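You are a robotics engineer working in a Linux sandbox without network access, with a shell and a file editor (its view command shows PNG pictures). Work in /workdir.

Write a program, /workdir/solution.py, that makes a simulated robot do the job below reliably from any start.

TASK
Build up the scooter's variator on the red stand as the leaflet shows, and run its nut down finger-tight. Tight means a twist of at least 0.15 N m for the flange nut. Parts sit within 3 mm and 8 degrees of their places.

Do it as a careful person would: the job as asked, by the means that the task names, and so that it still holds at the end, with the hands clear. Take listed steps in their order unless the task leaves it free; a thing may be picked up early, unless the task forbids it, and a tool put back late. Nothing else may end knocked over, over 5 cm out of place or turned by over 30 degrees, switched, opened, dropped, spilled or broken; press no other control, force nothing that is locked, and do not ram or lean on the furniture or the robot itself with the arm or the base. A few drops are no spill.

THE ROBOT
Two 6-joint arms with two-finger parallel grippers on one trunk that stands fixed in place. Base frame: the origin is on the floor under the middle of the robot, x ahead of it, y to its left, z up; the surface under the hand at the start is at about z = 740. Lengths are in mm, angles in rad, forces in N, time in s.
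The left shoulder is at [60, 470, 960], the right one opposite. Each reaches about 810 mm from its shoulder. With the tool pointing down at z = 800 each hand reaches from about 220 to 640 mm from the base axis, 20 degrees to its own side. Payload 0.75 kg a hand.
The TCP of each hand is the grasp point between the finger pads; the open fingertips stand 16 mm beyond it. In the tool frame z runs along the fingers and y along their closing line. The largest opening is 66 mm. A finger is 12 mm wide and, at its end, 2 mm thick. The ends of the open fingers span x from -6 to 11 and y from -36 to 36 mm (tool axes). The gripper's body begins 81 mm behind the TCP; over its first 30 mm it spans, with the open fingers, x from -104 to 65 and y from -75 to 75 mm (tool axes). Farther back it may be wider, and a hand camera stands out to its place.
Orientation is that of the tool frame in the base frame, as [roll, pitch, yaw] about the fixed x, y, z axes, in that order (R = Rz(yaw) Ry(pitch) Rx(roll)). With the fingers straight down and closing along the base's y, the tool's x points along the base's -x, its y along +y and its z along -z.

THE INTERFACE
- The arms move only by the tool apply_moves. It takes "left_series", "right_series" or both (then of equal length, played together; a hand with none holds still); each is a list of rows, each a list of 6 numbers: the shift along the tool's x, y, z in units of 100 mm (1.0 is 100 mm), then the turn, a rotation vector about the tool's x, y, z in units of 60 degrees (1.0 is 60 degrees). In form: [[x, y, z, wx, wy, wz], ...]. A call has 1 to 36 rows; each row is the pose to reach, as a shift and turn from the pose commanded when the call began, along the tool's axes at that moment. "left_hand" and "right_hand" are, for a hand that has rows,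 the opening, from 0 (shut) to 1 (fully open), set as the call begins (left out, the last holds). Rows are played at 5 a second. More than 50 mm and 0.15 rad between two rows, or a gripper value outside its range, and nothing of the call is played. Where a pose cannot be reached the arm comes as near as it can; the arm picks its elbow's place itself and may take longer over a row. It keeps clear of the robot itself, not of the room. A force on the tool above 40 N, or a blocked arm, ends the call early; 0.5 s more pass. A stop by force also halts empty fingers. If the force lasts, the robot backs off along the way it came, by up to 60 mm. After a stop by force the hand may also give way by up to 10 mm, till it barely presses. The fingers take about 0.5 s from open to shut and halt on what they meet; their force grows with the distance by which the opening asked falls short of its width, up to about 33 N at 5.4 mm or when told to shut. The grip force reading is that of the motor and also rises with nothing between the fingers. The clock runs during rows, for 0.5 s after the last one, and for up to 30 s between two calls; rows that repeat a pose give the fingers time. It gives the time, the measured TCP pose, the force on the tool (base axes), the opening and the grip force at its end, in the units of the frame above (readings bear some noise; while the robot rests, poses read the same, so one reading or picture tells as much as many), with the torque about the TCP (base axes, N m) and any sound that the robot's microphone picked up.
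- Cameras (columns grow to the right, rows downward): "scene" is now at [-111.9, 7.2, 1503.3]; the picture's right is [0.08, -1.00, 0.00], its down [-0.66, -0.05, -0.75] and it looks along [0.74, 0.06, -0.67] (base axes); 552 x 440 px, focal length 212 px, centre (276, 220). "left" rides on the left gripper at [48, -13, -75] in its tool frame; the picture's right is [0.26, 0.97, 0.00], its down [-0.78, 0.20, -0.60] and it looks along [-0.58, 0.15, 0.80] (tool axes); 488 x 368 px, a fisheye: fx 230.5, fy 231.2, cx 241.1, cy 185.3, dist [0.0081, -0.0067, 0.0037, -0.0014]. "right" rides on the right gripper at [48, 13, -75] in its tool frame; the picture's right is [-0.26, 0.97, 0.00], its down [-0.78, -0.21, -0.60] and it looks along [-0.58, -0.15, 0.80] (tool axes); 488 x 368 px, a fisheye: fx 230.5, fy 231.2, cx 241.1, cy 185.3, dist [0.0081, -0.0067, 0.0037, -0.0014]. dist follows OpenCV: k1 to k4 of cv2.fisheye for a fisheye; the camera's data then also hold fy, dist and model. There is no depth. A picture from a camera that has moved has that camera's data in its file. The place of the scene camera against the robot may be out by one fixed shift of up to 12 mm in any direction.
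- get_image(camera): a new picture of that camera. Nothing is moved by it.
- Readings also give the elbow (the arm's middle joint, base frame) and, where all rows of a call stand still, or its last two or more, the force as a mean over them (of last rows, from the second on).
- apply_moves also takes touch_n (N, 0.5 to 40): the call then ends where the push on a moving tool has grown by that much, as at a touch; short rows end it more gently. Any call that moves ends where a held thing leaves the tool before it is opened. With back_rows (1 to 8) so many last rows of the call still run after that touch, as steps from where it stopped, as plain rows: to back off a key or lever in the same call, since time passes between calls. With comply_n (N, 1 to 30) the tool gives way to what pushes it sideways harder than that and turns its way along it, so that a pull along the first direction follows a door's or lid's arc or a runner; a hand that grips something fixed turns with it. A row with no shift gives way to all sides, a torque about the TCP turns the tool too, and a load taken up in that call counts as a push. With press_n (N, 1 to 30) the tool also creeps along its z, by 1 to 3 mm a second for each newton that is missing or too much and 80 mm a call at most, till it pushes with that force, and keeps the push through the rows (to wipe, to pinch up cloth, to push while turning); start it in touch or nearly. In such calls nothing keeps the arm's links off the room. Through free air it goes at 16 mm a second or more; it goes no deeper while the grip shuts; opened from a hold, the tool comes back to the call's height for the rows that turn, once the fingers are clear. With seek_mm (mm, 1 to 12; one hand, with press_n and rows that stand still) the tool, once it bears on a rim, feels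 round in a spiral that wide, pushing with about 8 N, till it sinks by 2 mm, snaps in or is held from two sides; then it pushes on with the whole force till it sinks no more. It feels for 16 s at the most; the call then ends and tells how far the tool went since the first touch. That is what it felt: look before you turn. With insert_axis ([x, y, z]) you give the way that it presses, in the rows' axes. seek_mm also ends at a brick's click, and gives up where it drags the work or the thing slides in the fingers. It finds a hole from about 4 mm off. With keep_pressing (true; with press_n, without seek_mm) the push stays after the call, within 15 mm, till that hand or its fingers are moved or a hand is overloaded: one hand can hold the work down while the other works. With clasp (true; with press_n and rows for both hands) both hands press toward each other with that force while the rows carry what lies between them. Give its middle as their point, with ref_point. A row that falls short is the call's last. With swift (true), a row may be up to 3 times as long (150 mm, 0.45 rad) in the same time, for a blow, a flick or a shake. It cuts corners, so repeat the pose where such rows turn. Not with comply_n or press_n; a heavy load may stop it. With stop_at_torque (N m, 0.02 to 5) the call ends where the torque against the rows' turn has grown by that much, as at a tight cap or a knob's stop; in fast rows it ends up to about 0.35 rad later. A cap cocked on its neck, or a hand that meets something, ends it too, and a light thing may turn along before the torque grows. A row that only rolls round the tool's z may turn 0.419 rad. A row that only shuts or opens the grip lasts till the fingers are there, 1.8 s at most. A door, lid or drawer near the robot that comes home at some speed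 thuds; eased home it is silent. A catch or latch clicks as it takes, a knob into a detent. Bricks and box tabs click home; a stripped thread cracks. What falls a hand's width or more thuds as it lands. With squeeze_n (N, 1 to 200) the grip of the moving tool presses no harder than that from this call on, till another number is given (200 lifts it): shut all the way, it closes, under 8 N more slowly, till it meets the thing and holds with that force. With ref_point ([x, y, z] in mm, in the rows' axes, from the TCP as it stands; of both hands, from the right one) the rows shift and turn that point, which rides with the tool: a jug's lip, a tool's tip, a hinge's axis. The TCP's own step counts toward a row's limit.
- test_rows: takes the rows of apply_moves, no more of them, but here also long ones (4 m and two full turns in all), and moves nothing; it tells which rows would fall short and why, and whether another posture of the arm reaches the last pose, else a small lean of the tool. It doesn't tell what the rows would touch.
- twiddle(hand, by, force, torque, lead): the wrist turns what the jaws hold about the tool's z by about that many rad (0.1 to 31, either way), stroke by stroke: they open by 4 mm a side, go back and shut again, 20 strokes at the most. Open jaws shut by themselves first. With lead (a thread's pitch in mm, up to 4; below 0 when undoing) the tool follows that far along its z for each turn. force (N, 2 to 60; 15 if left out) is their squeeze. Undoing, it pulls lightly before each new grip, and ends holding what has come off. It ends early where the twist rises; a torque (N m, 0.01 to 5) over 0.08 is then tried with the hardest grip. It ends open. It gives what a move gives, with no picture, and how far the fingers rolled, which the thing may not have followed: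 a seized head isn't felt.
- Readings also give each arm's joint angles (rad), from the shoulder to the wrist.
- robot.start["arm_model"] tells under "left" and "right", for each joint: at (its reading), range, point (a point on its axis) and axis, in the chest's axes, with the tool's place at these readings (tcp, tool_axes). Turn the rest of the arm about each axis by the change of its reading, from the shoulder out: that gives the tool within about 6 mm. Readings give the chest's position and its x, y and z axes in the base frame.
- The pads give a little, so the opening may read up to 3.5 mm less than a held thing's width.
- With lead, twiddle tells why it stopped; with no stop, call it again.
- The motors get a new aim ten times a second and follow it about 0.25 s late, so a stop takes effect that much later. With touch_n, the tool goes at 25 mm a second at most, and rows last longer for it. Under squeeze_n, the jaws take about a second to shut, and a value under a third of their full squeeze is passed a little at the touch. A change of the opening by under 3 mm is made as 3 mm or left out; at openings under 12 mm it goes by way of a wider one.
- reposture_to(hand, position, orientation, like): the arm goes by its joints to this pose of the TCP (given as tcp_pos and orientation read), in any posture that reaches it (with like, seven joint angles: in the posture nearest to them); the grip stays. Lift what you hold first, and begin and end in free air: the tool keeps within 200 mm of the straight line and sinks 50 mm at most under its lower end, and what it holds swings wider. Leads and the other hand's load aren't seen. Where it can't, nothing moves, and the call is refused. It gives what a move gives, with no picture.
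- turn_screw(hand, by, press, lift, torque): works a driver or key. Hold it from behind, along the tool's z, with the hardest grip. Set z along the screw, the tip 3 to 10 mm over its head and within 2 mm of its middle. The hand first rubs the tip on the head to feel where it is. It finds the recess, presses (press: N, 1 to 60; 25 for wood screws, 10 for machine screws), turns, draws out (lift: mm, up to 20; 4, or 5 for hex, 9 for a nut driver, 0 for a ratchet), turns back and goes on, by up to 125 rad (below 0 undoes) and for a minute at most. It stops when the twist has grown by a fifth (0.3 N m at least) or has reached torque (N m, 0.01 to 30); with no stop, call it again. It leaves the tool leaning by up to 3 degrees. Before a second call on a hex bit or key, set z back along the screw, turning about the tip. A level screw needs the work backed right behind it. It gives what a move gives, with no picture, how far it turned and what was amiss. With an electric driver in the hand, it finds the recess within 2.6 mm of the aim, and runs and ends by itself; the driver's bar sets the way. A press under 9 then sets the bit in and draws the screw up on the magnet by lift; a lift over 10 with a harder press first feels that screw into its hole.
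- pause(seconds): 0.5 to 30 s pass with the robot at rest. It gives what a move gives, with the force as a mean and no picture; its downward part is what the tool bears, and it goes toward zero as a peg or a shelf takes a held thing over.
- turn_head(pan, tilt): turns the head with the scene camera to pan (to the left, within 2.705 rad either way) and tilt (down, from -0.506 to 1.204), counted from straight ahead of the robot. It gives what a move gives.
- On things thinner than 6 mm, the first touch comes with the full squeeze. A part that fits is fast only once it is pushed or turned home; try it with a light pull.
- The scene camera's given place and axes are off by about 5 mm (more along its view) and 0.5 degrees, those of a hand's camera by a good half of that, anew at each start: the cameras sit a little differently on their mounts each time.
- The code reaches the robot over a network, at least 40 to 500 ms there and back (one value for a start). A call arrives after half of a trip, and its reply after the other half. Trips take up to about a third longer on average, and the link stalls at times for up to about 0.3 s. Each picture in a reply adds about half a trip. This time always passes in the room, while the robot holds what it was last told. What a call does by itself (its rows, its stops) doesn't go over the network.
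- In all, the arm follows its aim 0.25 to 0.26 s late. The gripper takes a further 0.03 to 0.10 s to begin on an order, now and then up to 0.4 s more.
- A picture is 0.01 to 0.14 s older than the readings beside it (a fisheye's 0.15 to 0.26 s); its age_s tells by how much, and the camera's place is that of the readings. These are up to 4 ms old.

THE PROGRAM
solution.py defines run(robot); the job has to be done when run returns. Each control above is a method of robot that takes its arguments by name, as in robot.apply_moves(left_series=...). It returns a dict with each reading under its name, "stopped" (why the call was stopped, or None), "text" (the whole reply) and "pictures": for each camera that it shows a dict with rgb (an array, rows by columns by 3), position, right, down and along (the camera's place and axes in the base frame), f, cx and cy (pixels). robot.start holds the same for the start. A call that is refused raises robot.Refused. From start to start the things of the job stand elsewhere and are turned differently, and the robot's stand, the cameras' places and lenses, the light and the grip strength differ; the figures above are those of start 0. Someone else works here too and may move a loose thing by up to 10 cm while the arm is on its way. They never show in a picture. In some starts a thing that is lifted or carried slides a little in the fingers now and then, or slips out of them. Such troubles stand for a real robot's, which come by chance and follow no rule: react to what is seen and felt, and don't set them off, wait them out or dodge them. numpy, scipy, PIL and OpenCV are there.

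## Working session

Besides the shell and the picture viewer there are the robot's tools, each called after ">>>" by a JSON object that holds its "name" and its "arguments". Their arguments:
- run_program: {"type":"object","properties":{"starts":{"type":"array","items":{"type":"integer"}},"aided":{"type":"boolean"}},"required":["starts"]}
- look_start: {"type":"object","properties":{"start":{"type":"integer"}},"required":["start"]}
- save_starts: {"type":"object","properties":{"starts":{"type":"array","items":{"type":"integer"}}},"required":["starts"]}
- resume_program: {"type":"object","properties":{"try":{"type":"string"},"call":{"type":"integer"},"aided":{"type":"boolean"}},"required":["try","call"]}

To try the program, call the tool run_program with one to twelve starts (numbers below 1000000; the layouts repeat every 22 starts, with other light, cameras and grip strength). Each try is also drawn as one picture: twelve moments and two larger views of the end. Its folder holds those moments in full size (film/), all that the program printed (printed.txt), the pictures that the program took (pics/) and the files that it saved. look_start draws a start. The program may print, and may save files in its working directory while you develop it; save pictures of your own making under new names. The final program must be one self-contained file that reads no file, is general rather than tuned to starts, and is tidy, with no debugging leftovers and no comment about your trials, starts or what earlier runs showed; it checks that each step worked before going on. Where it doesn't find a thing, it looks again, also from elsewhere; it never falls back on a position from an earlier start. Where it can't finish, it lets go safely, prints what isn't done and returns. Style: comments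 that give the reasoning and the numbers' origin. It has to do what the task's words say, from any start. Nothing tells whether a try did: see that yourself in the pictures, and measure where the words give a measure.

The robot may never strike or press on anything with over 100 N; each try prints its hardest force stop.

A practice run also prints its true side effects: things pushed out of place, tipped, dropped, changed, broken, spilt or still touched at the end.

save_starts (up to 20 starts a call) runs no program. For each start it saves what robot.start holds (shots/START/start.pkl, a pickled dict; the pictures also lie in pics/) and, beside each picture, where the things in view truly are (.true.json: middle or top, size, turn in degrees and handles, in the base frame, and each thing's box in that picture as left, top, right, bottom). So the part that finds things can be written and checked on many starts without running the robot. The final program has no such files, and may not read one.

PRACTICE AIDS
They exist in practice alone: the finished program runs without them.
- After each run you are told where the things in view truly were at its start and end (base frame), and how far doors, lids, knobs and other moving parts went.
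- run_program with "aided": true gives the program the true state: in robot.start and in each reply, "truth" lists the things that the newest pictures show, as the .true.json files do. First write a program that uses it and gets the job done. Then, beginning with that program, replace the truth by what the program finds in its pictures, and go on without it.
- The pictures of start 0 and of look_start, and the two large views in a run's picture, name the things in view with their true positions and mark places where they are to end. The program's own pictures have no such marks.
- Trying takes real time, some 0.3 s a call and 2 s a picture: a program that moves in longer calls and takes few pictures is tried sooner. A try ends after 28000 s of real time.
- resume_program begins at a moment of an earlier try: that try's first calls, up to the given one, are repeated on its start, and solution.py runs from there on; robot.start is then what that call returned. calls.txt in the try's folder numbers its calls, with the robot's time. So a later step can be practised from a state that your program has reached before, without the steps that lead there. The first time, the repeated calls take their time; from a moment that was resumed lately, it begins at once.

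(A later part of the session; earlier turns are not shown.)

>>> {"name": "run_program", "arguments": {"starts": [356,357,358,359,360,361,362,363,364,365,366,367]}}

```text
start 356: the program ran to its end; ended at 1341 s after 545 calls; force stops 0; side effects: none; picture: runs/059_start356/film.png
truly, at the start (base frame, mm): variator pulley middle [585.0, 30.0, 781.0], turned -143.0 degrees; steel boss middle [589.0, 301.0, 768.0], turned -103.0 degrees; ramp plate middle [472.0, -161.0, 762.0], turned 163.0 degrees; roller weight middle [609.0, 262.0, 759.0], turned 72.0 degrees; roller weight middle [579.0, -247.0, 759.0], turned -91.0 degrees; roller weight middle [555.0, 395.0, 747.0], turned 138.0 degrees; roller weight middle [412.0, -349.0, 750.0], turned -65.0 degrees; roller weight middle [525.0, 264.0, 759.0], turned 100.0 degrees; roller weight middle [587.0, -111.0, 759.0], turned -108.0 degrees; slide piece middle [568.0, 253.0, 758.0], turned -72.0 degrees; slide piece middle [531.0, 181.0, 758.0], turned -152.0 degrees; slide piece middle [455.0, 257.0, 758.0], turned 84.0 degrees; flange nut middle [593.0, -189.0, 755.0], turned -147.0 degrees; parts board middle [540.0, -185.0, 748.0], turned -90.0 degrees; parts board middle [541.0, 265.0, 748.0], turned -92.0 degrees
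truly, at the end (base frame, mm): variator pulley middle [573.0, 28.0, 781.0], turned -141.0 degrees; ramp plate middle [572.0, 28.0, 799.0], turned -142.0 degrees; slide piece middle [618.0, 10.0, 797.0], turned -22.0 degrees; slide piece middle [533.0, -3.0, 797.0], turned -141.0 degrees; slide piece middle [565.0, 77.0, 797.0], turned 98.0 degrees; flange nut middle [573.0, 28.0, 812.0], turned -156.0 degrees; duster middle [509.0, 507.0, 759.0], its own corners [[434.0, 566.0, 769.0], [487.0, 512.0, 741.0], [467.0, 449.0, 741.0], [581.0, 581.0, 741.0]], 28% lying open; parts board middle [541.0, 265.0, 748.0], turned -92.0 degrees; parts board middle [540.0, -185.0, 748.0], turned -90.0 degrees
stopped in row 12 (right hand): the torque grew by the amount asked
stopped in row 6 (right hand): the torque grew by the amount asked
the variator is built and its nut is tight
the stand is back in its place

start 357: the program ran to its end; ended at 1428 s after 668 calls; force stops 0; side effects: none; picture: runs/059_start357/film.png
truly, at the start (base frame, mm): variator pulley middle [578.0, 51.0, 781.0], turned 152.0 degrees; steel boss middle [521.0, 234.0, 768.0], turned 49.0 degrees; ramp plate middle [516.0, -135.0, 763.0], turned 24.0 degrees; roller weight middle [550.0, 357.0, 759.0], turned -83.0 degrees; roller weight middle [441.0, -299.0, 759.0], turned 165.0 degrees; roller weight middle [642.0, 333.0, 759.0], turned 91.0 degrees; roller weight middle [633.0, -221.0, 759.0], turned 53.0 degrees; roller weight middle [407.0, 296.0, 747.0], turned 61.0 degrees; roller weight middle [677.0, -279.0, 747.0], turned -61.0 degrees; slide piece middle [567.0, 232.0, 758.0], turned -147.0 degrees; slide piece middle [522.0, 310.0, 758.0], turned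 32.0 degrees; slide piece middle [630.0, 280.0, 758.0], turned -45.0 degrees; flange nut middle [497.0, -287.0, 755.0], turned -59.0 degrees; parts board middle [541.0, -192.0, 748.0], turned -89.0 degrees
truly, at the end (base frame, mm): variator pulley middle [564.0, 44.0, 781.0], turned 151.0 degrees; ramp plate middle [564.0, 43.0, 799.0], turned 30.0 degrees; slide piece middle [520.0, 68.0, 797.0], turned 150.0 degrees; slide piece middle [606.0, 68.0, 797.0], turned 30.0 degrees; slide piece middle [564.0, -6.0, 797.0], turned -90.0 degrees; flange nut middle [564.0, 44.0, 812.0], turned 14.0 degrees; duster middle [509.0, 507.0, 759.0], its own corners [[434.0, 565.0, 769.0], [487.0, 512.0, 741.0], [467.0, 449.0, 741.0], [581.0, 580.0, 741.0]], 28% lying open; parts board middle [548.0, 268.0, 748.0], turned -91.0 degrees; parts board middle [541.0, -192.0, 748.0], turned -89.0 degrees
stopped in row 7 (left hand): the held thing left the tool
a part has slipped out of the left hand
stopped in row 6 (right hand): the held thing left the tool
no roller is in sight
stopped in row 7 (right hand): the torque grew by the amount asked
stopped in row 5 (right hand): the torque grew by the amount asked
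the variator is built and its nut is tight
the stand is back in its place

start 358: the program ran to its end; ended at 1311 s after 600 calls; force stops 1, the hardest at 40 N; side effects: none; picture: runs/059_start358/film.png
truly, at the start (base frame, mm): variator pulley middle [465.0, 43.0, 781.0], turned 95.0 degrees; steel boss middle [513.0, 187.0, 768.0], turned 100.0 degrees; ramp plate middle [515.0, -100.0, 762.0], turned -176.0 degrees; roller weight middle [554.0, 208.0, 759.0], turned -23.0 degrees; roller weight middle [668.0, -263.0, 747.0], turned -74.0 degrees; roller weight middle [679.0, 355.0, 747.0], turned -132.0 degrees; roller weight middle [513.0, -230.0, 759.0], turned -150.0 degrees; roller weight middle [495.0, 384.0, 750.0], turned 170.0 degrees; roller weight middle [626.0, -149.0, 759.0], turned 179.0 degrees; slide piece middle [457.0, 209.0, 758.0], turned 102.0 degrees; slide piece middle [596.0, 375.0, 758.0], turned 81.0 degrees; slide piece middle [547.0, 412.0, 746.0], turned -175.0 degrees; flange nut middle [614.0, -211.0, 755.0], turned 24.0 degrees; parts board middle [540.0, 265.0, 748.0], turned -90.0 degrees; parts board middle [535.0, -183.0, 748.0], turned -91.0 degrees; duster middle [509.0, 507.0, 759.0], its own corners [[434.0, 565.0, 769.0], [487.0, 512.0, 741.0], [467.0, 449.0, 741.0], [581.0, 580.0, 741.0]], 28% lying open
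truly, at the end (base frame, mm): variator pulley middle [454.0, 43.0, 781.0], turned 99.0 degrees; ramp plate middle [454.0, 44.0, 799.0], turned -142.0 degrees; slide piece middle [446.0, 92.0, 797.0], turned 98.0 degrees; slide piece middle [499.0, 25.0, 797.0], turned -22.0 degrees; slide piece middle [416.0, 13.0, 797.0], turned -141.0 degrees; flange nut middle [454.0, 43.0, 812.0], turned 23.0 degrees; duster middle [509.0, 507.0, 759.0], its own corners [[434.0, 565.0, 769.0], [487.0, 512.0, 741.0], [468.0, 450.0, 741.0], [581.0, 580.0, 741.0]], 28% lying open; parts board middle [540.0, 265.0, 748.0], turned -90.0 degrees; parts board middle [535.0, -183.0, 748.0], turned -91.0 degrees
stopped in row 5 (right hand): the force on the tool passed its limit at 40 N (the readings are from after the stop)
stopped in row 14 (right hand): the torque grew by the amount asked
stopped in row 4 (right hand): the torque grew by the amount asked
the variator is built and its nut is tight
the stand is back in its place

start 359: the program ran to its end; ended at 1320 s after 575 calls; force stops 0; side effects: none; picture: runs/059_start359/film.png
truly, at the start (base frame, mm): variator pulley middle [470.0, -85.0, 781.0], turned 172.0 degrees; steel boss middle [492.0, 138.0, 768.0], turned 54.0 degrees; ramp plate middle [540.0, -252.0, 763.0], turned 179.0 degrees; roller weight middle [637.0, -206.0, 759.0], turned -39.0 degrees; roller weight middle [674.0, 211.0, 750.0], turned -51.0 degrees; roller weight middle [542.0, -348.0, 759.0], turned 37.0 degrees; roller weight middle [558.0, 64.0, 759.0], turned 49.0 degrees; roller weight middle [498.0, -347.0, 759.0], turned 71.0 degrees; slide piece middle [433.0, 31.0, 746.0], turned -76.0 degrees; slide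 piece middle [491.0, 60.0, 758.0], turned 130.0 degrees; slide piece middle [650.0, 104.0, 758.0], turned -37.0 degrees; flange nut middle [445.0, -360.0, 755.0], turned -27.0 degrees; parts board middle [539.0, -295.0, 748.0], turned -88.0 degrees; duster middle [509.0, 407.0, 759.0], its own corners [[434.0, 465.0, 769.0], [487.0, 412.0, 741.0], [467.0, 349.0, 741.0], [581.0, 480.0, 741.0]], 28% lying open
truly, at the end (base frame, mm): variator pulley middle [462.0, -80.0, 781.0], turned 175.0 degrees; ramp plate middle [461.0, -80.0, 799.0], turned -65.0 degrees; slide piece middle [411.0, -75.0, 797.0], turned 175.0 degrees; slide piece middle [489.0, -40.0, 797.0], turned 55.0 degrees; slide piece middle [482.0, -124.0, 797.0], turned -65.0 degrees; flange nut middle [462.0, -80.0, 812.0], turned -23.0 degrees; duster middle [509.0, 407.0, 759.0], its own corners [[434.0, 465.0, 769.0], [487.0, 412.0, 741.0], [467.0, 349.0, 741.0], [581.0, 480.0, 741.0]], 28% lying open; parts board middle [539.0, -295.0, 748.0], turned -88.0 degrees; parts board middle [540.0, 165.0, 748.0], turned -90.0 degrees
stopped in row 12 (right hand): the torque grew by the amount asked
stopped in row 5 (right hand): the torque grew by the amount asked
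the variator is built and its nut is tight
the stand is back in its place

start 360: the program ran to its end; ended at 1268 s after 575 calls; force stops 1, the hardest at 40 N; side effects: none; picture: runs/059_start360/film.png
truly, at the start (base frame, mm): variator pulley middle [588.0, 45.0, 781.0], turned 174.0 degrees; steel boss middle [560.0, 190.0, 768.0], turned -74.0 degrees; ramp plate middle [659.0, -130.0, 758.0], turned 52.0 degrees; roller weight middle [644.0, 360.0, 759.0], turned -177.0 degrees; roller weight middle [390.0, -247.0, 750.0], turned -175.0 degrees; roller weight middle [606.0, 174.0, 759.0], turned -170.0 degrees; roller weight middle [623.0, -269.0, 759.0], turned 172.0 degrees; roller weight middle [654.0, 172.0, 759.0], turned -52.0 degrees; roller weight middle [587.0, -245.0, 759.0], turned -12.0 degrees; slide piece middle [495.0, 125.0, 746.0], turned -145.0 degrees; slide piece middle [537.0, 383.0, 752.0], turned 111.0 degrees; slide piece middle [448.0, 205.0, 750.0], turned 99.0 degrees; flange nut middle [539.0, -288.0, 755.0], turned 83.0 degrees
truly, at the end (base frame, mm): variator pulley middle [577.0, 38.0, 781.0], turned 175.0 degrees; ramp plate middle [576.0, 38.0, 799.0], turned 174.0 degrees; slide piece middle [526.0, 43.0, 797.0], turned 175.0 degrees; slide piece middle [596.0, -6.0, 797.0], turned -66.0 degrees; slide piece middle [605.0, 78.0, 797.0], turned 54.0 degrees; flange nut middle [577.0, 38.0, 812.0], turned 100.0 degrees; duster middle [559.0, 507.0, 759.0], its own corners [[484.0, 565.0, 769.0], [537.0, 512.0, 741.0], [517.0, 449.0, 741.0], [631.0, 580.0, 741.0]], 28% lying open; parts board middle [590.0, 265.0, 748.0], turned -90.0 degrees; parts board middle [595.0, -189.0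, 748.0], turned -89.0 degrees
stopped in row 4 (right hand): the force on the tool passed its limit at 40 N (the readings are from after the stop)
stopped in row 10 (right hand): the torque grew by the amount asked
stopped in row 5 (right hand): the torque grew by the amount asked
the variator is built and its nut is tight
the stand is back in its place

start 361: the program ran to its end; ended at 1418 s after 644 calls; force stops 0; side effects: none; picture: runs/059_start361/film.png
truly, at the start (base frame, mm): variator pulley middle [534.0, 74.0, 781.0], turned 3.0 degrees; steel boss middle [655.0, 278.0, 768.0], turned -151.0 degrees; ramp plate middle [510.0, -100.0, 763.0], turned -90.0 degrees; roller weight middle [588.0, 333.0, 759.0], turned -160.0 degrees; roller weight middle [419.0, -93.0, 747.0], turned 109.0 degrees; roller weight middle [415.0, 288.0, 747.0], turned -125.0 degrees; roller weight middle [636.0, -231.0, 759.0], turned -141.0 degrees; roller weight middle [629.0, 415.0, 759.0], turned -37.0 degrees; roller weight middle [435.0, -187.0, 759.0], turned -160.0 degrees; slide piece middle [445.0, 357.0, 758.0], turned -144.0 degrees; slide piece middle [421.0, 198.0, 750.0], turned -170.0 degrees; slide piece middle [550.0, 297.0, 758.0], turned 13.0 degrees; flange nut middle [536.0, -197.0, 755.0], turned -166.0 degrees; parts board middle [540.0, -135.0, 748.0], turned -90.0 degrees; parts board middle [545.0, 308.0, 748.0], turned -90.0 degrees
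truly, at the end (base frame, mm): variator pulley middle [523.0, 73.0, 781.0], turned -2.0 degrees; ramp plate middle [523.0, 73.0, 799.0], turned -123.0 degrees; slide piece middle [497.0, 32.0, 797.0], turned -122.0 degrees; slide piece middle [500.0, 116.0, 797.0], turned 117.0 degrees; slide piece middle [572.0, 71.0, 797.0], turned -3.0 degrees; flange nut middle [523.0, 73.0, 812.0], turned -137.0 degrees; duster middle [509.0, 557.0, 759.0], its own corners [[434.0, 616.0, 769.0], [487.0, 562.0, 741.0], [467.0, 499.0, 741.0], [581.0, 631.0, 741.0]], 28% lying open; parts board middle [545.0, 308.0, 748.0], turned -90.0 degrees; parts board middle [540.0, -135.0, 748.0], turned -90.0 degrees
stopped in row 5 (right hand): the held thing left the tool
a part has slipped out of the right hand
stopped in row 13 (right hand): the torque grew by the amount asked
stopped in row 4 (right hand): the torque grew by the amount asked
the variator is built and its nut is tight
the stand is back in its place

start 362: the program ran to its end; ended at 1368 s after 595 calls; force stops 1, the hardest at 40 N; side effects: none; picture: runs/059_start362/film.png
truly, at the start (base frame, mm): variator pulley middle [491.0, 7.0, 781.0], turned -8.0 degrees; steel boss middle [474.0, 221.0, 768.0], turned -17.0 degrees; ramp plate middle [464.0, -177.0, 761.0], turned 149.0 degrees; roller weight middle [473.0, 109.0, 759.0], turned -63.0 degrees; roller weight middle [561.0, -255.0, 759.0], turned -90.0 degrees; roller weight middle [504.0, 274.0, 759.0], turned 77.0 degrees; roller weight middle [637.0, -109.0, 747.0], turned 23.0 degrees; roller weight middle [647.0, 263.0, 759.0], turned 135.0 degrees; roller weight middle [659.0, -276.0, 750.0], turned 89.0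 degrees; slide piece middle [525.0, 181.0, 758.0], turned -76.0 degrees; slide piece middle [432.0, 289.0, 758.0], turned 110.0 degrees; slide piece middle [577.0, 340.0, 746.0], turned 35.0 degrees; flange nut middle [447.0, -320.0, 755.0], turned 20.0 degrees; parts board middle [540.0, -235.0, 748.0], turned -90.0 degrees; parts board middle [540.0, 215.0, 748.0], turned -90.0 degrees
truly, at the end (base frame, mm): variator pulley middle [482.0, 11.0, 781.0], turned -15.0 degrees; ramp plate middle [481.0, 11.0, 799.0], turned -136.0 degrees; slide piece middle [447.0, -24.0, 797.0], turned -135.0 degrees; slide piece middle [468.0, 58.0, 797.0], turned 104.0 degrees; slide piece middle [529.0, -2.0, 797.0], turned -16.0 degrees; flange nut middle [482.0, 11.0, 812.0], turned 30.0 degrees; duster middle [509.0, 457.0, 759.0], its own corners [[434.0, 515.0, 769.0], [487.0, 462.0, 741.0], [467.0, 399.0, 741.0], [581.0, 530.0, 741.0]], 28% lying open; parts board middle [540.0, -235.0, 748.0], turned -90.0 degrees; parts board middle [540.0, 215.0, 748.0], turned -90.0 degrees
stopped in row 14 (right hand): the torque grew by the amount asked
stopped in row 4 (right hand): the torque grew by the amount asked
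the variator is built and its nut is tight
stopped in row 7 (left hand): the force on the tool passed its limit at 40 N (the readings are from after the stop)
the stand is back in its place

start 363: the program ran to its end; ended at 1332 s after 617 calls; force stops 0; side effects: none; picture: runs/059_start363/film.png
truly, at the start (base frame, mm): variator pulley middle [560.0, -17.0, 781.0], turned -112.0 degrees; steel boss middle [511.0, 164.0, 768.0], turned 63.0 degrees; ramp plate middle [492.0, -211.0, 763.0], turned -4.0 degrees; roller weight middle [604.0, 226.0, 759.0], turned 87.0 degrees; roller weight middle [581.0, -247.0, 759.0], turned -32.0 degrees; roller weight middle [660.0, 304.0, 747.0], turned -114.0 degrees; roller weight middle [623.0, -332.0, 759.0], turned 33.0 degrees; roller weight middle [452.0, 55.0, 750.0], turned 20.0 degrees; roller weight middle [679.0, -146.0, 750.0], turned 97.0 degrees; slide piece middle [465.0, 162.0, 758.0], turned 54.0 degrees; slide piece middle [510.0, 344.0, 746.0], turned -17.0 degrees; slide piece middle [572.0, 218.0, 758.0], turned 12.0 degrees; flange nut middle [627.0, -268.0, 755.0], turned 128.0 degrees; parts board middle [531.0, -237.0, 748.0], turned -95.0 degrees; parts board middle [543.0, 218.0, 748.0], turned -82.0 degrees; duster middle [509.0, 457.0, 759.0], its own corners [[434.0, 515.0, 769.0], [487.0, 462.0, 741.0], [467.0, 399.0, 741.0], [581.0, 530.0, 741.0]], 28% lying open
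truly, at the end (base frame, mm): variator pulley middle [549.0, -19.0, 781.0], turned -116.0 degrees; ramp plate middle [549.0, -19.0, 799.0], turned 3.0 degrees; slide piece middle [521.0, 22.0, 797.0], turned 123.0 degrees; slide piece middle [598.0, -16.0, 797.0], turned 3.0 degrees; slide piece middle [527.0, -63.0, 797.0], turned -117.0 degrees; flange nut middle [549.0, -19.0, 812.0], turned 169.0 degrees; duster middle [509.0, 457.0, 759.0], its own corners [[434.0, 515.0, 769.0], [487.0, 462.0, 741.0], [467.0, 399.0, 741.0], [581.0, 530.0, 741.0]], 28% lying open; parts board middle [531.0, -237.0, 748.0], turned -95.0 degrees; parts board middle [543.0, 218.0, 748.0], turned -82.0 degrees
stopped in row 6 (left hand): the held thing left the tool
stopped in row 10 (right hand): the torque grew by the amount asked
stopped in row 4 (right hand): the torque grew by the amount asked
the variator is built and its nut is tight
the stand is back in its place

start 364: the program ran to its end; ended at 1538 s after 608 calls; force stops 1, the hardest at 40 N; side effects: none; picture: runs/059_start364/film.png
truly, at the start (base frame, mm): variator pulley middle [564.0, -68.0, 781.0], turned -23.0 degrees; steel boss middle [530.0, 152.0, 768.0], turned -51.0 degrees; ramp plate middle [534.0, -248.0, 763.0], turned -176.0 degrees; roller weight middle [540.0, 232.0, 759.0], turned -14.0 degrees; roller weight middle [536.0, -388.0, 759.0], turned 95.0 degrees; roller weight middle [574.0, 78.0, 759.0], turned -38.0 degrees; roller weight middle [659.0, -430.0, 747.0], turned 36.0 degrees; roller weight middle [610.0, 300.0, 747.0], turned 21.0 degrees; roller weight middle [443.0, -268.0, 759.0], turned 143.0 degrees; slide piece middle [435.0, 27.0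, 746.0], turned 175.0 degrees; slide piece middle [660.0, 212.0, 750.0], turned 63.0 degrees; slide piece middle [471.0, 203.0, 758.0], turned -78.0 degrees; flange nut middle [638.0, -189.0, 755.0], turned 8.0 degrees; parts board middle [532.0, 167.0, 748.0], turned -91.0 degrees; duster middle [509.0, 407.0, 759.0], its own corners [[434.0, 465.0, 769.0], [487.0, 412.0, 741.0], [467.0, 349.0, 741.0], [581.0, 480.0, 741.0]], 28% lying open; parts board middle [540.0, -285.0, 748.0], turned -90.0 degrees
truly, at the end (base frame, mm): variator pulley middle [551.0, -65.0, 781.0], turned -29.0 degrees; ramp plate middle [552.0, -64.0, 799.0], turned -149.0 degrees; slide piece middle [550.0, -15.0, 797.0], turned 91.0 degrees; slide piece middle [509.0, -89.0, 797.0], turned -149.0 degrees; slide piece middle [594.0, -89.0, 797.0], turned -29.0 degrees; flange nut middle [551.0, -65.0, 812.0], turned -120.0 degrees; duster middle [509.0, 407.0, 759.0], its own corners [[434.0, 465.0, 769.0], [487.0, 412.0, 741.0], [467.0, 349.0, 741.0], [581.0, 480.0, 741.0]], 28% lying open; parts board middle [540.0, -285.0, 748.0], turned -90.0 degrees; parts board middle [531.0, 171.0, 748.0], turned -92.0 degrees
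stopped in row 1 (left hand): the force on the tool passed its limit at 40 N (the readings are from after the stop)
stopped in row 11 (right hand): the torque grew by the amount asked
stopped in row 4 (right hand): the torque grew by the amount asked
the variator is built and its nut is tight
the stand is back in its place

start 365: the program ran to its end; ended at 1449 s after 587 calls; force stops 0; side effects: none; picture: runs/059_start365/film.png
truly, at the start (base frame, mm): variator pulley middle [538.0, 78.0, 781.0], turned -94.0 degrees; steel boss middle [438.0, 270.0, 768.0], turned -26.0 degrees; ramp plate middle [520.0, -111.0, 763.0], turned 168.0 degrees; roller weight middle [607.0, -250.0, 759.0], turned 23.0 degrees; roller weight middle [598.0, 209.0, 759.0], turned 128.0 degrees; roller weight middle [609.0, -142.0, 759.0], turned -93.0 degrees; roller weight middle [518.0, 171.0, 747.0], turned -6.0 degrees; roller weight middle [545.0, -213.0, 759.0], turned 127.0 degrees; slide piece middle [637.0, 188.0, 746.0], turned -91.0 degrees; slide piece middle [619.0, 416.0, 758.0], turned -168.0 degrees; slide piece middle [513.0, 319.0, 758.0], turned 106.0 degrees; flange nut middle [424.0, -227.0, 755.0], turned -156.0 degrees; parts board middle [540.0, 315.0, 748.0], turned -90.0 degrees; parts board middle [534.0, -139.0, 748.0], turned -93.0 degrees
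truly, at the end (base frame, mm): variator pulley middle [527.0, 74.0, 781.0], turned -95.0 degrees; ramp plate middle [526.0, 74.0, 799.0], turned 145.0 degrees; slide piece middle [522.0, 25.0, 797.0], turned -95.0 degrees; slide piece middle [571.0, 95.0, 797.0], turned 25.0 degrees; slide piece middle [485.0, 102.0, 797.0], turned 145.0 degrees; flange nut middle [527.0, 74.0, 812.0], turned -109.0 degrees; duster middle [509.0, 557.0, 759.0], its own corners [[434.0, 615.0, 769.0], [487.0, 562.0, 741.0], [467.0, 499.0, 741.0], [581.0, 630.0, 741.0]], 28% lying open; parts board middle [536.0, 316.0, 748.0], turned -91.0 degrees; parts board middle [534.0, -139.0, 748.0], turned -93.0 degrees
stopped in row 6 (right hand): the torque grew by the amount asked
stopped in row 5 (right hand): the torque grew by the amount asked
the variator is built and its nut is tight
the stand is back in its place

start 366: the program ran to its end; ended at 1158 s after 521 calls; force stops 0; side effects: none; picture: runs/059_start366/film.png
truly, at the start (base frame, mm): variator pulley middle [563.0, 30.0, 781.0], turned 120.0 degrees; steel boss middle [636.0, 199.0, 768.0], turned 30.0 degrees; ramp plate middle [511.0, -156.0, 763.0], turned -92.0 degrees; roller weight middle [649.0, 392.0, 747.0], turned -10.0 degrees; roller weight middle [625.0, -156.0, 759.0], turned 52.0 degrees; roller weight middle [473.0, 327.0, 759.0], turned 76.0 degrees; roller weight middle [431.0, -248.0, 759.0], turned 171.0 degrees; roller weight middle [665.0, 156.0, 750.0], turned -93.0 degrees; roller weight middle [505.0, -327.0, 750.0], turned 53.0 degrees; slide piece middle [533.0, 229.0, 758.0], turned 70.0 degrees; slide piece middle [571.0, 331.0, 758.0], turned 3.0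 degrees; slide piece middle [507.0, 339.0, 758.0], turned 28.0 degrees; flange nut middle [549.0, -283.0, 755.0], turned -6.0 degrees; parts board middle [540.0, 265.0, 748.0], turned -90.0 degrees
truly, at the end (base frame, mm): variator pulley middle [552.0, 28.0, 781.0], turned 120.0 degrees; ramp plate middle [551.0, 28.0, 799.0], turned -121.0 degrees; slide piece middle [527.0, 71.0, 797.0], turned 119.0 degrees; slide piece middle [601.0, 28.0, 797.0], turned -1.0 degrees; slide piece middle [526.0, -14.0, 797.0], turned -120.0 degrees; flange nut middle [552.0, 28.0, 812.0], turned -15.0 degrees; duster middle [509.0, 507.0, 759.0], its own corners [[434.0, 565.0, 769.0], [487.0, 512.0, 741.0], [467.0, 449.0, 741.0], [581.0, 580.0, 741.0]], 28% lying open; parts board middle [539.0, 266.0, 748.0], turned -90.0 degrees; parts board middle [540.0, -192.0, 748.0], turned -92.0 degrees
stopped in row 8 (right hand): the torque grew by the amount asked
stopped in row 3 (right hand): the torque grew by the amount asked
the variator is built and its nut is tight
the stand is back in its place

start 367: the program ran to its end; ended at 1269 s after 565 calls; force stops 0; side effects: none; picture: runs/059_start367/film.png
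truly, at the start (base frame, mm): variator pulley middle [534.0, -13.0, 781.0], turned -85.0 degrees; steel boss middle [496.0, 214.0, 768.0], turned 165.0 degrees; ramp plate middle [450.0, -232.0, 759.0], turned 159.0 degrees; roller weight middle [448.0, 192.0, 759.0], turned -162.0 degrees; roller weight middle [644.0, -147.0, 759.0], turned 18.0 degrees; roller weight middle [597.0, 116.0, 759.0], turned -74.0 degrees; roller weight middle [562.0, -231.0, 759.0], turned -22.0 degrees; roller weight middle [579.0, 303.0, 759.0], turned 131.0 degrees; roller weight middle [642.0, -286.0, 759.0], turned -33.0 degrees; slide piece middle [475.0, 353.0, 749.0], turned -148.0 degrees; slide piece middle [647.0, 160.0, 758.0], turned 88.0 degrees; slide piece middle [539.0, 271.0, 758.0], turned -18.0 degrees; flange nut middle [501.0, -117.0, 752.0], turned -22.0 degrees; parts board middle [540.0, -235.0, 748.0], turned -90.0 degrees; parts board middle [540.0, 215.0, 748.0], turned -90.0 degrees
truly, at the end (base frame, mm): variator pulley middle [525.0, -15.0, 781.0], turned -75.0 degrees; ramp plate middle [525.0, -15.0, 799.0], turned 165.0 degrees; slide piece middle [559.0, 20.0, 797.0], turned 45.0 degrees; slide piece middle [476.0, -2.0, 797.0], turned 165.0 degrees; slide piece middle [537.0, -62.0, 797.0], turned -75.0 degrees; flange nut middle [525.0, -15.0, 812.0], turned 122.0 degrees; duster middle [509.0, 457.0, 759.0], its own corners [[434.0, 515.0, 769.0], [487.0, 462.0, 741.0], [467.0, 399.0, 741.0], [581.0, 530.0, 741.0]], 28% lying open; parts board middle [540.0, -235.0, 748.0], turned -90.0 degrees; parts board middle [540.0, 215.0, 748.0], turned -90.0 degrees
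stopped in row 4 (right hand): the held thing left the tool
stopped in row 9 (right hand): the torque grew by the amount asked
stopped in row 6 (right hand): the torque grew by the amount asked
stopped in row 4 (right hand): the torque grew by the amount asked
the variator is built and its nut is tight
the stand is back in its place
```

```bash
cd /workdir && cmp solution.py runs/059_start367/solution.py && echo same && python3 proof.py 059; grep -nE "open\(|pickle|truth|#D|dev_|start ?[0-9]|trial" solution.py | head; grep -n "^import\|^from" solution.py; for k in "force on the tool" "held thing left" "slipped out" "is in sight" "does not sit" "no longer" "blocked"; do echo "$k: $(grep -l "$k" runs/05[89]*/printed.txt | sed 's/.*start//;s/.printed.txt//' | tr '\n' ' ')"; done
```

```text
same
20:import copy
21:import functools
22:import itertools
24:import cv2
25:import numpy as np
26:from scipy import ndimage
27:from scipy.optimize import least_squares
28:from scipy.spatial import ConvexHull
29:from scipy.spatial.transform import Rotation
force on the tool: 341 346 358 360 362 364 
held thing left: 342 344 346 348 353 354 357 361 363 367 
slipped out: 357 361 
is in sight: 357 
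does not sit: 344 
no longer: 342 
blocked: 
```

View /tmp/m.png

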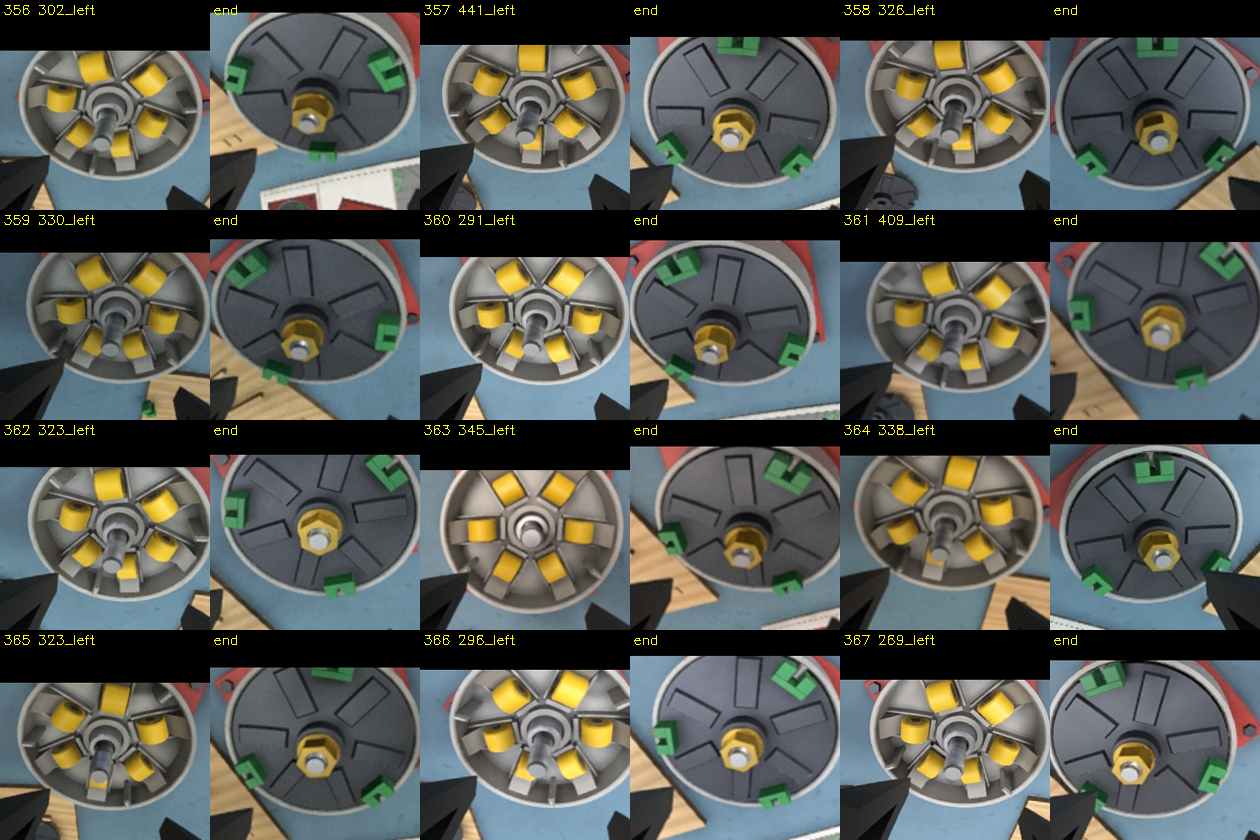

